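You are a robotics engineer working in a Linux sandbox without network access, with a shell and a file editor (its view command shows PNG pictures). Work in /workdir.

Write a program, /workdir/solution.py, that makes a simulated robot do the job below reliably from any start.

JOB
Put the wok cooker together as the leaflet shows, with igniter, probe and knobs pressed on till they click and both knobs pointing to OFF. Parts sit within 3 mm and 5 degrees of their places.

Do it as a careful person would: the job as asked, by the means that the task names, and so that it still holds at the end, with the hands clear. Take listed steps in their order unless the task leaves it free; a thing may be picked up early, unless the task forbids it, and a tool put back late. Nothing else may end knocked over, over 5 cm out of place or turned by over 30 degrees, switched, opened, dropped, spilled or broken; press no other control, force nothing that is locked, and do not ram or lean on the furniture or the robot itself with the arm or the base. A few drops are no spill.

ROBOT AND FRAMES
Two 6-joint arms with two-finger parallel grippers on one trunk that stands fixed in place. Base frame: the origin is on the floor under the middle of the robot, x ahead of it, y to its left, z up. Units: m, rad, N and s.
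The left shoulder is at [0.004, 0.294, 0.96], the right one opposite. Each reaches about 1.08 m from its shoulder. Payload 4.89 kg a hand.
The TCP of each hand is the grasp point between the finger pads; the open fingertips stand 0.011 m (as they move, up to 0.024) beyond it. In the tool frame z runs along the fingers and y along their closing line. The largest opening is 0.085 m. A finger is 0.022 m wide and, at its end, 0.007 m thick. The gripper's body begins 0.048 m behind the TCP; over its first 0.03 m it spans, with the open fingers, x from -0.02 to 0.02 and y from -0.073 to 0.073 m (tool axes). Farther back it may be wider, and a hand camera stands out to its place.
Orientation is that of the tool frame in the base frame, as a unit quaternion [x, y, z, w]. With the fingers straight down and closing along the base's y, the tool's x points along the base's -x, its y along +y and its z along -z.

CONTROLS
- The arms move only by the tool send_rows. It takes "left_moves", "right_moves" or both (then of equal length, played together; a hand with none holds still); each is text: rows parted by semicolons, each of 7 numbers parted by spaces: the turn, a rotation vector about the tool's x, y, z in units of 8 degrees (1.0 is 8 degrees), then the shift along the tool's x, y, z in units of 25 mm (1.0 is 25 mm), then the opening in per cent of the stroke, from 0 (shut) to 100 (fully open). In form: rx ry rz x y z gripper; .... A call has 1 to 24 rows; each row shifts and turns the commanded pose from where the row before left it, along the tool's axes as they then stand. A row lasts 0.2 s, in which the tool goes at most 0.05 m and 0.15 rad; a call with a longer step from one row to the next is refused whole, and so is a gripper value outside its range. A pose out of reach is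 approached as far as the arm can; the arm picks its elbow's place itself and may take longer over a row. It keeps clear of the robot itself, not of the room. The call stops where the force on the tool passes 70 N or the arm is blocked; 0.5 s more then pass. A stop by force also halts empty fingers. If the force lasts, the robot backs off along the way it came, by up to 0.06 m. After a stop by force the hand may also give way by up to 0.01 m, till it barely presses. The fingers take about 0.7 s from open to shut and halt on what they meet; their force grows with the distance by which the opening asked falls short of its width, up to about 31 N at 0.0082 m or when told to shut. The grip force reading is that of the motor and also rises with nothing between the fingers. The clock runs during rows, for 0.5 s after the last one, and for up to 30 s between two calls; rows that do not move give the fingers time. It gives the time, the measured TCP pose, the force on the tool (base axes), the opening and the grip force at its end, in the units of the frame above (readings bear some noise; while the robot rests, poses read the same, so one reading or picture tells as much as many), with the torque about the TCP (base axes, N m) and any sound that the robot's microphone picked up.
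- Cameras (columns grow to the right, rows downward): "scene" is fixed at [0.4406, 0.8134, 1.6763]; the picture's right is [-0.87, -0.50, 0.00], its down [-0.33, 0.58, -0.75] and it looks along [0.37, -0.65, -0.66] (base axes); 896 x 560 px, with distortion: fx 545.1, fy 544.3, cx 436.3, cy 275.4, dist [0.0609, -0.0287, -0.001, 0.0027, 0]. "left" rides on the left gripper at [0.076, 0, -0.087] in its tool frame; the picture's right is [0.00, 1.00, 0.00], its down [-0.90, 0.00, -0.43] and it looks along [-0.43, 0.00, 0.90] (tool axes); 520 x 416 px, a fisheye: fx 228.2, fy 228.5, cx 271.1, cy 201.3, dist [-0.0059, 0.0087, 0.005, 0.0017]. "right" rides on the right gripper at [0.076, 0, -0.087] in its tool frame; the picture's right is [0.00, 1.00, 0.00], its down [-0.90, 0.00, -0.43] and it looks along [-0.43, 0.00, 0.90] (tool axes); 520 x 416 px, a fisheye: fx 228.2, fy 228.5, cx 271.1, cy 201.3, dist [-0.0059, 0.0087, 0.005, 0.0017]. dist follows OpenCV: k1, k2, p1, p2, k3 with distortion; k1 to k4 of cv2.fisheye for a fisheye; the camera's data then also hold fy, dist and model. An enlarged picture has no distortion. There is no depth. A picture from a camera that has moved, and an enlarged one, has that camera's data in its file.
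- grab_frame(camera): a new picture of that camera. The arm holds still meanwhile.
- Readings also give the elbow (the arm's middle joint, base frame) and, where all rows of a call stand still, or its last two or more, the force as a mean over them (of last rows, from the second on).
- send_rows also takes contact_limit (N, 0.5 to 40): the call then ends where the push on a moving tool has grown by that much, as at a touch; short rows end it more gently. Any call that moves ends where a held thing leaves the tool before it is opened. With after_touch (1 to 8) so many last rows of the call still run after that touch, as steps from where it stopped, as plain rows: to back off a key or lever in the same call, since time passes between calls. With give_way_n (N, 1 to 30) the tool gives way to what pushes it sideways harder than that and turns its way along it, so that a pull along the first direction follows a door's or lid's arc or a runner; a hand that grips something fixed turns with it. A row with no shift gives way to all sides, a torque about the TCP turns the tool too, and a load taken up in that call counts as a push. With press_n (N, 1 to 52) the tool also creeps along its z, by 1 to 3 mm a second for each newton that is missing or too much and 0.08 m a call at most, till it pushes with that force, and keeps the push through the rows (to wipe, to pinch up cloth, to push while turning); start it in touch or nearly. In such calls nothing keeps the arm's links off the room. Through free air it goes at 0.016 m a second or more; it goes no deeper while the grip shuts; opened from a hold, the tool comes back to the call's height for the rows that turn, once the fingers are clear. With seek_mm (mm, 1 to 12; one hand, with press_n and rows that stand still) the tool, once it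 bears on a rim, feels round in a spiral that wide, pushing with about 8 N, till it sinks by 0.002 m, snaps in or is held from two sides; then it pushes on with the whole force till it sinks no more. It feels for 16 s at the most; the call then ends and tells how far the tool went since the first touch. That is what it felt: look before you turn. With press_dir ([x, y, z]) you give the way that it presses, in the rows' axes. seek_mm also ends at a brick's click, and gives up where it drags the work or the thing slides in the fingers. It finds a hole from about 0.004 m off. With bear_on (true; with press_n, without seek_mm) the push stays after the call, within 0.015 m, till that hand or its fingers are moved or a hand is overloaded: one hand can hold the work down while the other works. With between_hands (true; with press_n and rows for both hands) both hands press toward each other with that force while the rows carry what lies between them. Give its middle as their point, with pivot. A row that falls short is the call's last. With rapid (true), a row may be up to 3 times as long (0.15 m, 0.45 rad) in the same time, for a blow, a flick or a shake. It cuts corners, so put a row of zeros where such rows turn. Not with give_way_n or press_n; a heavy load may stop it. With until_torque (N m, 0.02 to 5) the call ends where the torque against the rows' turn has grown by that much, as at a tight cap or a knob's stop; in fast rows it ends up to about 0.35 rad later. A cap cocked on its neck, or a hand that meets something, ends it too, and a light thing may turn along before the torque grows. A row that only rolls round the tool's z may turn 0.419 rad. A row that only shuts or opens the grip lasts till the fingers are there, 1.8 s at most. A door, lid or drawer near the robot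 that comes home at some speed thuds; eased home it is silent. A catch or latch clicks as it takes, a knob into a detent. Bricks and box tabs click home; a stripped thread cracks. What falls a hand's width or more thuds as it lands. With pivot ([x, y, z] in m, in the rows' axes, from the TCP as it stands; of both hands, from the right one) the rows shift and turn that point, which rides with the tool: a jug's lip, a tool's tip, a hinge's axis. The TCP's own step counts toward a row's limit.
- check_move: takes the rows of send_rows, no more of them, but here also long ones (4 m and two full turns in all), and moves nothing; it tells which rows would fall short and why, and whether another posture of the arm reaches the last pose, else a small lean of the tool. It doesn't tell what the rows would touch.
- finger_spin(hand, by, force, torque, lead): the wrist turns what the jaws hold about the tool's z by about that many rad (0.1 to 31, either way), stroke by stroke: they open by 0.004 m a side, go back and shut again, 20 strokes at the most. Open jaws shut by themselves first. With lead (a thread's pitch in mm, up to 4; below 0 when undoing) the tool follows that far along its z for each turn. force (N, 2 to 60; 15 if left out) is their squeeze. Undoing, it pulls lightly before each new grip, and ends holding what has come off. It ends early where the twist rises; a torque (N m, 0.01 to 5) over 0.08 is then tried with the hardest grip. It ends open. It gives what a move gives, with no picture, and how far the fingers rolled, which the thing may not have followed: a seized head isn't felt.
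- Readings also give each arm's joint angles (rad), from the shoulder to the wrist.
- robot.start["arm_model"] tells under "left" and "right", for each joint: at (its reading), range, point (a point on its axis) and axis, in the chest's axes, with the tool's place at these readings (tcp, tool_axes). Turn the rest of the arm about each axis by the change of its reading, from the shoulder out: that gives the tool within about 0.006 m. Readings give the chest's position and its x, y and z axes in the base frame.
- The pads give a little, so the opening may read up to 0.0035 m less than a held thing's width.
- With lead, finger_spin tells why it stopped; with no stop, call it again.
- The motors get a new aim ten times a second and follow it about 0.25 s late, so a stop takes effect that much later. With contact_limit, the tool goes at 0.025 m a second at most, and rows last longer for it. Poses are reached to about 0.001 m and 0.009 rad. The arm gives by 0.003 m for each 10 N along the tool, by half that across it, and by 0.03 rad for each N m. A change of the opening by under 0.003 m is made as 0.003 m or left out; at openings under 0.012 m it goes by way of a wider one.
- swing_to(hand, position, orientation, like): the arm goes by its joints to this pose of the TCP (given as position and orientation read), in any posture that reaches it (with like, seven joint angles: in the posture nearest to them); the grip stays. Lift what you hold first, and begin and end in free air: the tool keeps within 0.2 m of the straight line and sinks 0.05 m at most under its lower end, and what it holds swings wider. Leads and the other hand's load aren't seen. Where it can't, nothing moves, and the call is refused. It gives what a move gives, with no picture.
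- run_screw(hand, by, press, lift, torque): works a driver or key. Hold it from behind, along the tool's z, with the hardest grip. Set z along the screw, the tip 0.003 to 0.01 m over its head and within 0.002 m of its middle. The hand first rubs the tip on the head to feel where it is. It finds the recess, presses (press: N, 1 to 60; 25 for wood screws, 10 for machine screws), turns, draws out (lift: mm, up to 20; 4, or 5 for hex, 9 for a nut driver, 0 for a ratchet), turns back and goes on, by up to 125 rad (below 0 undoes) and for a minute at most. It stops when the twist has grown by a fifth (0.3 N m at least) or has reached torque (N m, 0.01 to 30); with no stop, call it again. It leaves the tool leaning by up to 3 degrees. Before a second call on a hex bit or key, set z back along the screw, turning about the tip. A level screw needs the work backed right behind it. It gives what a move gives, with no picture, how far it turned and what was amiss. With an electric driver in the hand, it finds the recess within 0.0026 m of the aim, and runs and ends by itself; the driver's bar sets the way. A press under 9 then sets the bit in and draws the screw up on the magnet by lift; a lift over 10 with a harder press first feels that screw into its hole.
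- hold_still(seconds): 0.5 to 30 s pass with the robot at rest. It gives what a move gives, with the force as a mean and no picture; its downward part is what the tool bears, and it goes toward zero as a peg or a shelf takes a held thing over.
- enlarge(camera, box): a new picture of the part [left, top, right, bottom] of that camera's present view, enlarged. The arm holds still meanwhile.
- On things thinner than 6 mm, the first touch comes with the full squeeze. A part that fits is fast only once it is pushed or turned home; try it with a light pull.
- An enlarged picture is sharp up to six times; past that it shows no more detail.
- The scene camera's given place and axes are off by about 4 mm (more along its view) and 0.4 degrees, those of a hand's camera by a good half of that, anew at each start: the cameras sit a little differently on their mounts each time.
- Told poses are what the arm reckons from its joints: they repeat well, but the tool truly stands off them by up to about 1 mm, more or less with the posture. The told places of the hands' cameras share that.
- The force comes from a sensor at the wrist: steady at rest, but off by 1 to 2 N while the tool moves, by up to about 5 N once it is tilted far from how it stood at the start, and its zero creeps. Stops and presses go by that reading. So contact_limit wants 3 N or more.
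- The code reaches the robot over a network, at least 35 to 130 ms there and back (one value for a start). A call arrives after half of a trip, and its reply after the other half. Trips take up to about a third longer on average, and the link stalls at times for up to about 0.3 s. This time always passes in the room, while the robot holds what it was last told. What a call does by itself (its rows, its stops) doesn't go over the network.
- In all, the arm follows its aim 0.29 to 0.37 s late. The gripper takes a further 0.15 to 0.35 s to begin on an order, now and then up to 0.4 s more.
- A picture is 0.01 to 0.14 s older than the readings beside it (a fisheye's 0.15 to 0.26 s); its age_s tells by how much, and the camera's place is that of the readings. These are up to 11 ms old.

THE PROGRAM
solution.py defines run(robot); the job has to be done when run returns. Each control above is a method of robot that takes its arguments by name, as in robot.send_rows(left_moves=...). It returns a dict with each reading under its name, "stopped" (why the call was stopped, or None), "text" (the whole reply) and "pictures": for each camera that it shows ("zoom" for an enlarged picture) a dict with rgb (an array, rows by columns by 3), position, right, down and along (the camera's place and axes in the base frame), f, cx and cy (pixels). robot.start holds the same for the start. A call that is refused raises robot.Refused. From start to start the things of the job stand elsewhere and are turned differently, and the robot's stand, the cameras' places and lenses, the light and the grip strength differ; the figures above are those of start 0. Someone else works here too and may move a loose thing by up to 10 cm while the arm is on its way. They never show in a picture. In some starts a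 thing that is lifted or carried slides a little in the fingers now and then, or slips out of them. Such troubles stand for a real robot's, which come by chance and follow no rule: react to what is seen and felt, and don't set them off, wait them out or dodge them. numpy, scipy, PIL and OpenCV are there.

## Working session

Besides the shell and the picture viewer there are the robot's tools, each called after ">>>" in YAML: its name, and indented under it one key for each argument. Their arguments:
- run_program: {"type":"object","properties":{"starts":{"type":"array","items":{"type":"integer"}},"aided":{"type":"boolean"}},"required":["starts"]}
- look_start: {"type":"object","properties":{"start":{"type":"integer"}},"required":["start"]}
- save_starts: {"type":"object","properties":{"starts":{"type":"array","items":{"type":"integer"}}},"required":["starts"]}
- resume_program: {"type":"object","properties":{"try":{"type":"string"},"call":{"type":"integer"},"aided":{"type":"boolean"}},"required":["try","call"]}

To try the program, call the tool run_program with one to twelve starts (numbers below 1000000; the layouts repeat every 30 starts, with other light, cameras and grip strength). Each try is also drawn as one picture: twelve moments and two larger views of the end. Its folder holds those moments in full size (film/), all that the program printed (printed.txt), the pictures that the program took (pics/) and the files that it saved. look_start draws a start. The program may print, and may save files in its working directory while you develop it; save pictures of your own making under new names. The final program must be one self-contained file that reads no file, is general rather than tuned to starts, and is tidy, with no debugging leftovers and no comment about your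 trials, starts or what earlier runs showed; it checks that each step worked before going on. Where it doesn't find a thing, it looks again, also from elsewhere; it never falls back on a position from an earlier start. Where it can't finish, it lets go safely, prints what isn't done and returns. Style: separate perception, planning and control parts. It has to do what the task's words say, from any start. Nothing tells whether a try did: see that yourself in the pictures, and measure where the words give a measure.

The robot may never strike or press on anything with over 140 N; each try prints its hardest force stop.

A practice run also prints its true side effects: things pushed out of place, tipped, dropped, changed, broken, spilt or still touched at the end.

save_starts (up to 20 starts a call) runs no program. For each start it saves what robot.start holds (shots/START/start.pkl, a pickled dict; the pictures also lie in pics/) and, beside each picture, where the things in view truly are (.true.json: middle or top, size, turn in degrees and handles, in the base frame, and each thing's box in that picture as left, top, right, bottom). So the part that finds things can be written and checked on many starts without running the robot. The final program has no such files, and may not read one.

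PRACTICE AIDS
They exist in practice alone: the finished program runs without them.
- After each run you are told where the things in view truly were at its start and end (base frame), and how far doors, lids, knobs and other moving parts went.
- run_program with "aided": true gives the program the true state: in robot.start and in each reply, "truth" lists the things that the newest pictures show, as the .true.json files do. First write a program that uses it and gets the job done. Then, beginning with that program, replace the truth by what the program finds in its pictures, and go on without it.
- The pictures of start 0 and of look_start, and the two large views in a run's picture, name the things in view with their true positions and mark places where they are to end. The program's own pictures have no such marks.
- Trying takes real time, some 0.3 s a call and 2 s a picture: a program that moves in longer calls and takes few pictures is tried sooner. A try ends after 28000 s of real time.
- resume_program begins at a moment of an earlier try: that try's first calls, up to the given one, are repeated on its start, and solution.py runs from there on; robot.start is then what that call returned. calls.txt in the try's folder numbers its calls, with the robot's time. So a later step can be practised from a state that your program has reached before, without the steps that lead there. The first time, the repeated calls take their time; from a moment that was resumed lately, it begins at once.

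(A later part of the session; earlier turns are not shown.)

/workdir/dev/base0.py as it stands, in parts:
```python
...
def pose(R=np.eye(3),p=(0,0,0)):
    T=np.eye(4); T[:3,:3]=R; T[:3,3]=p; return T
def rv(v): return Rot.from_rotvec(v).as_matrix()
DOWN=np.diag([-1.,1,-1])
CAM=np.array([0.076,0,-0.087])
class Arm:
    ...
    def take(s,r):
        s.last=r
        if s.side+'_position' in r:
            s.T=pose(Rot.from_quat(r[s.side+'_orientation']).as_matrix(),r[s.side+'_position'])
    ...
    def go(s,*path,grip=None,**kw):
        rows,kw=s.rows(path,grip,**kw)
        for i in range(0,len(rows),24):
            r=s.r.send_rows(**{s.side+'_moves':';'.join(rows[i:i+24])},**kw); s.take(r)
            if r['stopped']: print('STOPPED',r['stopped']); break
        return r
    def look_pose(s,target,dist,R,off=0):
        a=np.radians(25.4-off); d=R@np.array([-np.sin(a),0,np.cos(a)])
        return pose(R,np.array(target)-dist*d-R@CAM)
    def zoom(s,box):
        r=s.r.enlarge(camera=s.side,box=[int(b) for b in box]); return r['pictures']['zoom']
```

```bash
cd /workdir; cat > dev/mont.py <<'E'
import cv2,numpy as np,sys
def mont(ims,cols=3,size=None,out='/tmp/m.png',labels=None):
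    ims=[cv2.imread(i) if isinstance(i,str) else i for i in ims]
    if size: ims=[cv2.resize(i,None,fx=size/max(i.shape[:2]),fy=size/max(i.shape[:2]),interpolation=cv2.INTER_AREA) for i in ims]
    h=max(i.shape[0] for i in ims); w=max(i.shape[1] for i in ims)
    rows=(len(ims)+cols-1)//cols
    M=np.zeros((rows*h,cols*w,3),np.uint8)
    for k,i in enumerate(ims):
        y,x=k//cols*h,k%cols*w
        M[y:y+i.shape[0],x:x+i.shape[1]]=i
        if labels: cv2.putText(M,str(labels[k]),(x+3,y+16),0,0.55,(0,0,255),2)
    cv2.imwrite(out,M)
if __name__=='__main__':
    fs=sys.argv[3:]
    mont(fs,int(sys.argv[1]),int(sys.argv[2]) or None,labels=[f.split('/')[-1][:-4] for f in fs])
E
d=$(ls -d runs/* | tail -1); python3 dev/mont.py 3 0 $d/pics/00[2-8]*.png
```

```text
(no output)
```

View /tmp/m.png

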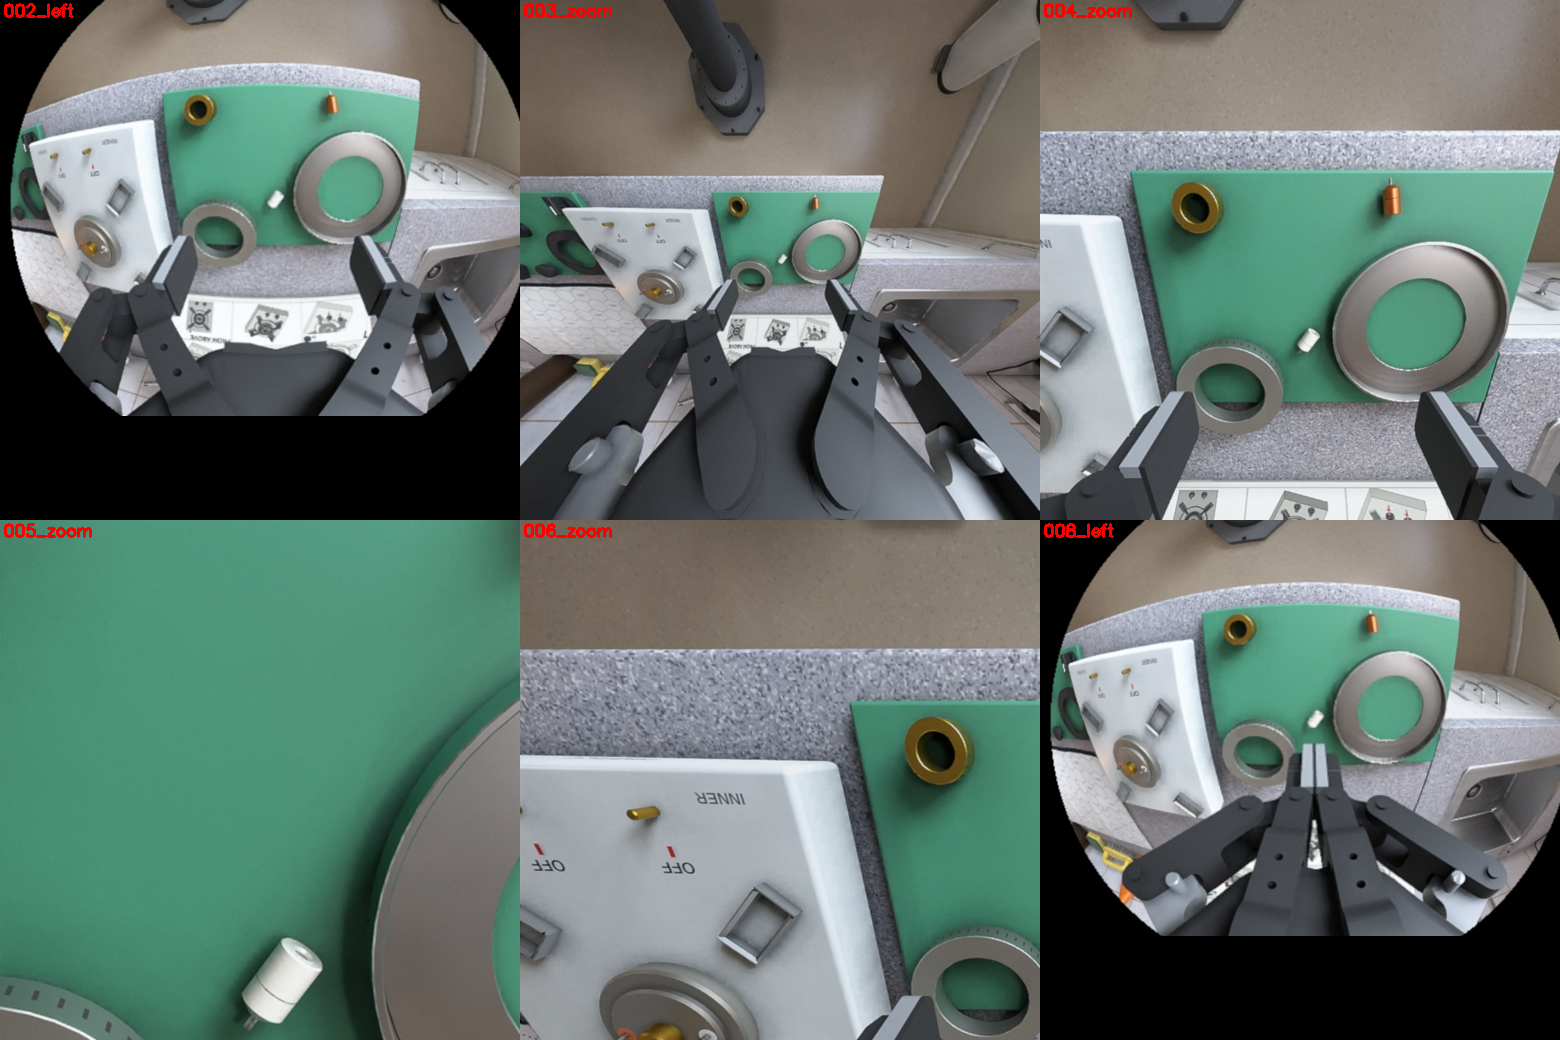

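```bash
cd /workdir; cat >> dev/base0.py <<'E'
def ik(side,T):
    s=1 if side=='left' else -1
    B=np.array([0.06,0.42*s,0.96]); z=T[:3,2]; W=T[:3,3]-0.242*z-B
    rho=np.hypot(W[0],W[1]); psi=np.arctan2(W[1],W[0])+s*np.arcsin(0.134/rho)
    u=np.array([np.cos(psi),np.sin(psi),0]); n=np.array([-u[1],u[0],0])
    dl=np.arcsin(s*z@n); phi=np.arctan2(-z@u,-z[2])
    e=np.cos(phi)*u-np.sin(phi)*np.array([0,0,1.])
    r=W@u-0.1*np.cos(phi); h=W[2]+0.1*np.sin(phi)
    c=(r*r+h*h-0.425**2-0.392**2)/(2*0.425*0.392)
    if abs(c)>1: return None
    q3=np.arccos(c); q1=np.arctan2(r,h)-np.arctan2(0.392*np.sin(q3),0.425+0.392*c)
    x=T[:3,0]; q6=-s*np.arctan2(np.cross(-e,x)@z,-e@x)
    return np.array([-s*psi,q1,0,q3,q1+q3-phi,np.pi/2+dl,q6])
def ori(az,tilt,roll=0):
    return rv([0,0,np.radians(az)])@rv([0,-np.radians(tilt),0])@DOWN@rv([0,0,np.radians(roll)])
def proj(p,X):
    d=np.asarray(X)-p['position']; z=d@p['along']
    return np.stack([p['f']*(d@p['right'])/z+p['cx'],p['f']*(d@p['down'])/z+p['cy']],-1)
def fish(T,X):
    d=(np.asarray(X)-T[:3,3])@T[:3,:3]-CAM
    a=np.radians(25.4)
    x=d@[0,1,0]; y=d@[-np.cos(a),0,-np.sin(a)]; z=d@[-np.sin(a),0,np.cos(a)]
    r=np.hypot(x,y)+1e-9; th=np.arctan2(r,z)
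    return np.array([271.1+228.2*th*x/r,201.3+228.5*th*y/r]),np.linalg.norm(d)
def zoom_at(A,X,rad):
    c,d=fish(A.T,X); h=228*rad/d
    return A.zoom([max(0,c[0]-h),max(0,c[1]-h),min(520,c[0]+h),min(416,c[1]+h)])
E
cat dev/base0.py > solution.py; cat >> solution.py <<'E'
def run(robot):
    L=Arm(robot,'left'); R=Arm(robot,'right')
    log=[]
    def view(A,name,X,rad,az,tilt,dist,roll=0,more=()):
        G=A.look_pose(X,dist,ori(az,tilt,roll),5)
        q=ik(A.side,G)
        if q is None or q[3]<0.2 or abs(q[6])>2.9 or G[2,3]<1.0: print('skip',name,az,tilt,q,G[:3,3]); return
        up=A.T.copy(); up[2,3]=max(up[2,3],1.08); G2=G.copy(); G2[2,3]=max(G2[2,3],1.08)
        A.go(up,G2,G); r=robot.hold_still(seconds=0.5); A.take(r)
        for nm,x,rd in ((name,X,rad),*more):
            z=zoom_at(A,x,rd)
            log.append(dict(name=nm,side=A.side,T=A.T.copy(),G=G,pic=z,q=r[A.side+'_joint angles'],ik=q,r={k:v for k,v in r.items() if k!='pictures'}))
        print(name,az,tilt,np.round(q-r[A.side+'_joint angles'],3),np.round(A.T[:3,3]-G[:3,3],4))
    H=L.T.copy(); HR=R.T.copy()
    bur=[0.868,0.038,0.975]
    for az,tilt,roll in ((0,35,0),(-60,30,0),(0,-10,0),(60,10,0),(-120,10,0),(0,10,150)):
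        view(L,'burner',bur,0.06,az,tilt,0.2,roll,more=(('bodyall',[0.83,0.038,0.96],0.17),))
    for az,tilt in ((0,-15),(0,35),(-45,35),(45,30)):
        view(L,'socket',[0.785,0.125,0.965],0.04,az,tilt,0.19)
        view(L,'stem',[0.72,0.075,0.965],0.04,az,tilt,0.19)
    for nm,X,rad in (('brass',[0.679,0.241,0.923],0.035),('probe',[0.671,0.404,0.919],0.035),('ign',[0.808,0.333,0.919],0.035),('crown',[0.863,0.25,0.922],0.07),('bowl',[0.792,0.445,0.92],0.1)):
        for az,tilt in ((0,-20),(-20,30),(90,20)):
            view(L,nm,X,rad,az,tilt,0.23)
    L.go(pose(L.T[:3,:3],L.T[:3,3]+[0,0,0.1]),pose(DOWN,[0.5,0.4,1.2]))
    for nm,X,rad in (('knob',[0.678,-0.142,0.924],0.035),('ring',[0.791,-0.187,0.918],0.075),('cap',[0.839,-0.307,0.92],0.035),('sup',[0.659,-0.273,0.944],0.06),('sup2',[0.685,-0.365,0.944],0.06)):
        for az,tilt in ((0,-20),(0,35),(80,30),(-80,25)):
            view(R,nm,X,rad,az,tilt,0.24)
    pickle.dump(log,open('log.pkl','wb'))
E
```

```text
(no output)
```

>>> run_program:
  starts: [0]

```text
start 0: the program ran to its end; ended at 189 s after 124 calls; force stops 0; side effects: none; picture: runs/005_start0/film.png
truly, at the start (base frame, m): wok cooker body middle [0.845, 0.038, 0.945], turned -91.0 degrees; drip bowl middle [0.792, 0.445, 0.92], turned -90.0 degrees; large grey crown middle [0.863, 0.25, 0.922], turned 179.0 degrees; small brass crown middle [0.679, 0.241, 0.923], turned -128.0 degrees; black flame ring middle [0.791, -0.187, 0.918], turned -90.0 degrees; black flame cap middle [0.839, -0.307, 0.92], turned -94.0 degrees; wok support finger middle [0.862, -0.402, 0.944], turned 151.0 degrees; wok support finger middle [0.782, -0.388, 0.944], turned -90.0 degrees; wok support finger middle [0.685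, -0.365, 0.944], turned -173.0 degrees; wok support finger middle [0.659, -0.273, 0.944], turned -112.0 degrees; white igniter middle [0.808, 0.333, 0.919], turned 148.0 degrees; copper flame probe middle [0.671, 0.404, 0.919], turned 6.0 degrees; black gas knob middle [0.678, -0.142, 0.924], turned -90.0 degrees; black gas knob middle [0.729, -0.293, 0.924], turned 158.0 degrees; small drying board middle [0.755, -0.285, 0.906], turned -90.0 degrees
truly, at the end (base frame, m): wok cooker body middle [0.845, 0.038, 0.945], turned -91.0 degrees; drip bowl middle [0.792, 0.445, 0.92], turned -90.0 degrees; large grey crown middle [0.863, 0.25, 0.922], turned 179.0 degrees; small brass crown middle [0.679, 0.241, 0.923], turned -128.0 degrees; black flame ring middle [0.791, -0.187, 0.918], turned -90.0 degrees; black flame cap middle [0.839, -0.307, 0.92], turned -94.0 degrees; wok support finger middle [0.862, -0.402, 0.944], turned 151.0 degrees; wok support finger middle [0.782, -0.388, 0.944], turned -90.0 degrees; wok support finger middle [0.685, -0.365, 0.944], turned -173.0 degrees; wok support finger middle [0.659, -0.273, 0.944], turned -112.0 degrees; white igniter middle [0.808, 0.333, 0.919], turned 148.0 degrees; copper flame probe middle [0.671, 0.404, 0.919], turned 6.0 degrees; black gas knob middle [0.678, -0.142, 0.924], turned -90.0 degrees; black gas knob middle [0.729, -0.293, 0.924], turned 158.0 degrees; small drying board middle [0.755, -0.285, 0.906], turned -90.0 degrees; large drying board middle [0.77, 0.362, 0.906], turned -90.0 degrees
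truly, parts that move: top drawer unit drawer slides from 0 (shut) to 475 (open) mm: 0 at the start, 0 to 0 on the way, 0 at the end
-0.003] [-0.0001 -0.0001 -0.0001]
probe 90 20 [-0.002 -0.002  0.     0.002  0.003 -0.003 -0.   ] [ 0.0001 -0.0004  0.0002]
skip ign 0 -20 None [0.8480552  0.333      1.04124761]
ign -20 30 [ 0.003  0.003  0.    -0.004 -0.003  0.008  0.005] [-0.0007  0.0002  0.    ]
ign 90 20 [ 0.    -0.004  0.     0.006  0.005  0.003  0.002] [ 0.0007 -0.0001 -0.0003]
skip crown 0 -20 None [0.9030552  0.25       1.04424761]
crown -20 30 [-0.002 -0.001  0.     0.002  0.004 -0.009 -0.011] [ 0.0004  0.0003 -0.0002]
crown 90 20 [-0.001 -0.051  0.     0.2    0.121 -0.005  0.057] [-0.0031  0.0017  0.0383]
skip bowl 0 -20 None [0.8320552  0.445      1.04224761]
bowl -20 30 [-0.    -0.002  0.     0.001 -0.004 -0.    -0.002] [0.001  0.0004 0.    ]
bowl 90 20 [-0.001 -0.     0.     0.001  0.002 -0.     0.005] [-0.0005  0.0001  0.0001]
knob 0 -20 [ 0.001  0.005  0.    -0.011 -0.01   0.001  0.002] [-0.0007  0.0005 -0.0003]
knob 0 35 [ 0.001  0.002  0.     0.008  0.014  0.001 -0.002] [0.0004 0.0001 0.0012]
knob 80 30 [-0.002  0.003  0.    -0.002 -0.005 -0.003 -0.002] [-0.0003 -0.      0.0003]
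knob -80 25 [-0.001  0.     0.    -0.001  0.002 -0.003 -0.004] [-0.0004 -0.0004  0.0002]
skip ring 0 -20 None [ 0.83098538 -0.187       1.05024736]
ring 0 35 [ 0.001 -0.001  0.     0.002  0.001  0.004  0.003] [ 0.0007  0.0006 -0.0002]
ring 80 30 [ 0.001  0.001  0.    -0.     0.002  0.001 -0.   ] [-0.0004 -0.     -0.0001]
ring -80 25 [-0.     0.004  0.    -0.009 -0.007  0.     0.002] [-0.0001 -0.0003 -0.0003]
skip cap 0 -20 None [ 0.87898538 -0.307       1.05224736]
cap 0 35 [-0.     0.     0.    -0.001 -0.001 -0.003 -0.003] [-0.0002 -0.0002  0.0002]
cap 80 30 [ 0.    -0.001  0.     0.001  0.002  0.002  0.002] [ 0.0001  0.0004 -0.0001]
cap -80 25 [-0.     0.002  0.    -0.004 -0.004  0.002  0.004] [-0.0003  0.0003  0.    ]
sup 0 -20 [-0.001 -0.001  0.     0.001 -0.001 -0.002 -0.006] [0.0005 0.0001 0.0003]
sup 0 35 [ 0.001  0.     0.    -0.003 -0.003  0.003  0.   ] [-0.0003 -0.0001 -0.0002]
sup 80 30 [ 0.002  0.     0.    -0.001  0.001  0.004 -0.002] [ 0.0001 -0.0002 -0.    ]
sup -80 25 [-0.002 -0.001  0.    -0.003 -0.001 -0.007 -0.001] [-0.0005  0.0001 -0.0009]
sup2 0 -20 [-0.    -0.005  0.     0.005  0.006  0.001 -0.002] [ 0.0002 -0.0004 -0.0011]
sup2 0 35 [0.005 0.    0.    0.002 0.004 0.007 0.005] [ 0.0005 -0.0004  0.0004]
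sup2 80 30 [-0.001  0.001  0.     0.    -0.001 -0.003 -0.002] [-0.0001 -0.0001  0.0004]
sup2 -80 25 [ 0.     0.002  0.    -0.005 -0.005 -0.002  0.005] [-0.0001 -0.0002  0.0001]
```

```bash
cd /workdir; d=$(ls -d runs/* | tail -1); cat $d/printed.txt; ls $d
```

```text
burner 0 35 [ 0.001  0.001  0.    -0.001  0.     0.002 -0.004] [0.0002 0.0006 0.0003]
burner -60 30 [-0.002  0.001  0.    -0.002 -0.005 -0.002  0.001] [-0.0002 -0.0009  0.0001]
skip burner 0 -10 None [0.89163417 0.038      1.07283876]
skip burner 60 10 None [0.86237301 0.02825377 1.07502172]
skip burner -120 10 None [0.87362699 0.04774623 1.07502172]
burner 0 10 [ 0.003 -0.004  0.     0.006  0.006  0.007  0.004] [ 0.0004  0.0002 -0.0006]
skip socket 0 -15 None [0.81801253 0.125      1.05045098]
stem 0 -15 [-0.076 -0.14   0.     0.302 -0.078 -0.225  1.576] [ 0.0568 -0.0243  0.0282]
socket 0 35 [ 0.001  0.002  0.    -0.002  0.002  0.002 -0.001] [-0.0009  0.      0.0005]
stem 0 35 [ 0.001 -0.001  0.     0.001  0.     0.002  0.   ] [ 0.0002 -0.0001 -0.    ]
socket -45 35 [-0.001  0.001  0.     0.001  0.002 -0.006 -0.001] [-0.0003  0.     -0.    ]
stem -45 35 [-0.     0.001  0.     0.001  0.002 -0.002 -0.001] [-0.      0.0007  0.0001]
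socket 45 30 [ 0.002  0.002  0.    -0.003 -0.005  0.007  0.005] [ 0.     -0.0009  0.0001]
stem 45 30 [-0.    -0.     0.    -0.001 -0.002  0.     0.005] [ 0.0002 -0.0001 -0.0002]
brass 0 -20 [-0.001  0.001  0.    -0.001  0.001 -0.002 -0.004] [-0.0011 -0.0001  0.0003]
brass -20 30 [-0.001 -0.     0.    -0.002 -0.004  0.001 -0.001] [-0.0004 -0.0003 -0.0005]
brass 90 20 [ 0.002  0.001  0.    -0.    -0.001  0.003 -0.003] [ 0.0004  0.0004 -0.0001]
probe 0 -20 [-0.001 -0.005  0.     0.007  0.006 -0.001  0.002] [ 0.0008 -0.0001  0.0003]
probe -20 30 [-0.002 -0.     0.    -0.001 -0.003 -0.002 -0.003] [-0.0001 -0.0001 -0.0001]
probe 90 20 [-0.002 -0.002  0.     0.002  0.003 -0.003 -0.   ] [ 0.0001 -0.0004  0.0002]
skip ign 0 -20 None [0.8480552  0.333      1.04124761]
ign -20 30 [ 0.003  0.003  0.    -0.004 -0.003  0.008  0.005] [-0.0007  0.0002  0.    ]
ign 90 20 [ 0.    -0.004  0.     0.006  0.005  0.003  0.002] [ 0.0007 -0.0001 -0.0003]
skip crown 0 -20 None [0.9030552  0.25       1.04424761]
crown -20 30 [-0.002 -0.001  0.     0.002  0.004 -0.009 -0.011] [ 0.0004  0.0003 -0.0002]
crown 90 20 [-0.001 -0.051  0.     0.2    0.121 -0.005  0.057] [-0.0031  0.0017  0.0383]
skip bowl 0 -20 None [0.8320552  0.445      1.04224761]
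bowl -20 30 [-0.    -0.002  0.     0.001 -0.004 -0.    -0.002] [0.001  0.0004 0.    ]
bowl 90 20 [-0.001 -0.     0.     0.001  0.002 -0.     0.005] [-0.0005  0.0001  0.0001]
knob 0 -20 [ 0.001  0.005  0.    -0.011 -0.01   0.001  0.002] [-0.0007  0.0005 -0.0003]
knob 0 35 [ 0.001  0.002  0.     0.008  0.014  0.001 -0.002] [0.0004 0.0001 0.0012]
knob 80 30 [-0.002  0.003  0.    -0.002 -0.005 -0.003 -0.002] [-0.0003 -0.      0.0003]
knob -80 25 [-0.001  0.     0.    -0.001  0.002 -0.003 -0.004] [-0.0004 -0.0004  0.0002]
skip ring 0 -20 None [ 0.83098538 -0.187       1.05024736]
ring 0 35 [ 0.001 -0.001  0.     0.002  0.001  0.004  0.003] [ 0.0007  0.0006 -0.0002]
ring 80 30 [ 0.001  0.001  0.    -0.     0.002  0.001 -0.   ] [-0.0004 -0.     -0.0001]
ring -80 25 [-0.     0.004  0.    -0.009 -0.007  0.     0.002] [-0.0001 -0.0003 -0.0003]
skip cap 0 -20 None [ 0.87898538 -0.307       1.05224736]
cap 0 35 [-0.     0.     0.    -0.001 -0.001 -0.003 -0.003] [-0.0002 -0.0002  0.0002]
cap 80 30 [ 0.    -0.001  0.     0.001  0.002  0.002  0.002] [ 0.0001  0.0004 -0.0001]
cap -80 25 [-0.     0.002  0.    -0.004 -0.004  0.002  0.004] [-0.0003  0.0003  0.    ]
sup 0 -20 [-0.001 -0.001  0.     0.001 -0.001 -0.002 -0.006] [0.0005 0.0001 0.0003]
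sup 0 35 [ 0.001  0.     0.    -0.003 -0.003  0.003  0.   ] [-0.0003 -0.0001 -0.0002]
sup 80 30 [ 0.002  0.     0.    -0.001  0.001  0.004 -0.002] [ 0.0001 -0.0002 -0.    ]
sup -80 25 [-0.002 -0.001  0.    -0.003 -0.001 -0.007 -0.001] [-0.0005  0.0001 -0.0009]
sup2 0 -20 [-0.    -0.005  0.     0.005  0.006  0.001 -0.002] [ 0.0002 -0.0004 -0.0011]
sup2 0 35 [0.005 0.    0.    0.002 0.004 0.007 0.005] [ 0.0005 -0.0004  0.0004]
sup2 80 30 [-0.001  0.001  0.     0.    -0.001 -0.003 -0.002] [-0.0001 -0.0001  0.0004]
sup2 -80 25 [ 0.     0.002  0.    -0.005 -0.005 -0.002  0.005] [-0.0001 -0.0002  0.0001]
calls.txt
film
film.png
log.pkl
pics
printed.txt
solution.py
```

```bash
cd /workdir; cat > /tmp/a.py <<'E'
import sys; sys.path.insert(0,'dev')
from mont import *; import pickle
L=pickle.load(open('runs/005_start0/log.pkl','rb'))
def sh(names,out,cols=4):
    S=[(i,l) for i,l in enumerate(L) if l['name'] in names]
    mont([l['pic']['rgb'][...,::-1].copy() for i,l in S],cols,None,out,[f"{i} {l['name']}" for i,l in S])
sh(['burner','bodyall','socket','stem'],'/tmp/m.png',4)
S=[(i,l) for i,l in enumerate(L)]
sh(['brass','probe','ign','crown','bowl'],'/tmp/m2.png',4)
sh(['knob','ring','cap','sup'],'/tmp/m3.png',4)
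E
python3 /tmp/a.py
```

```text
(no output)
```

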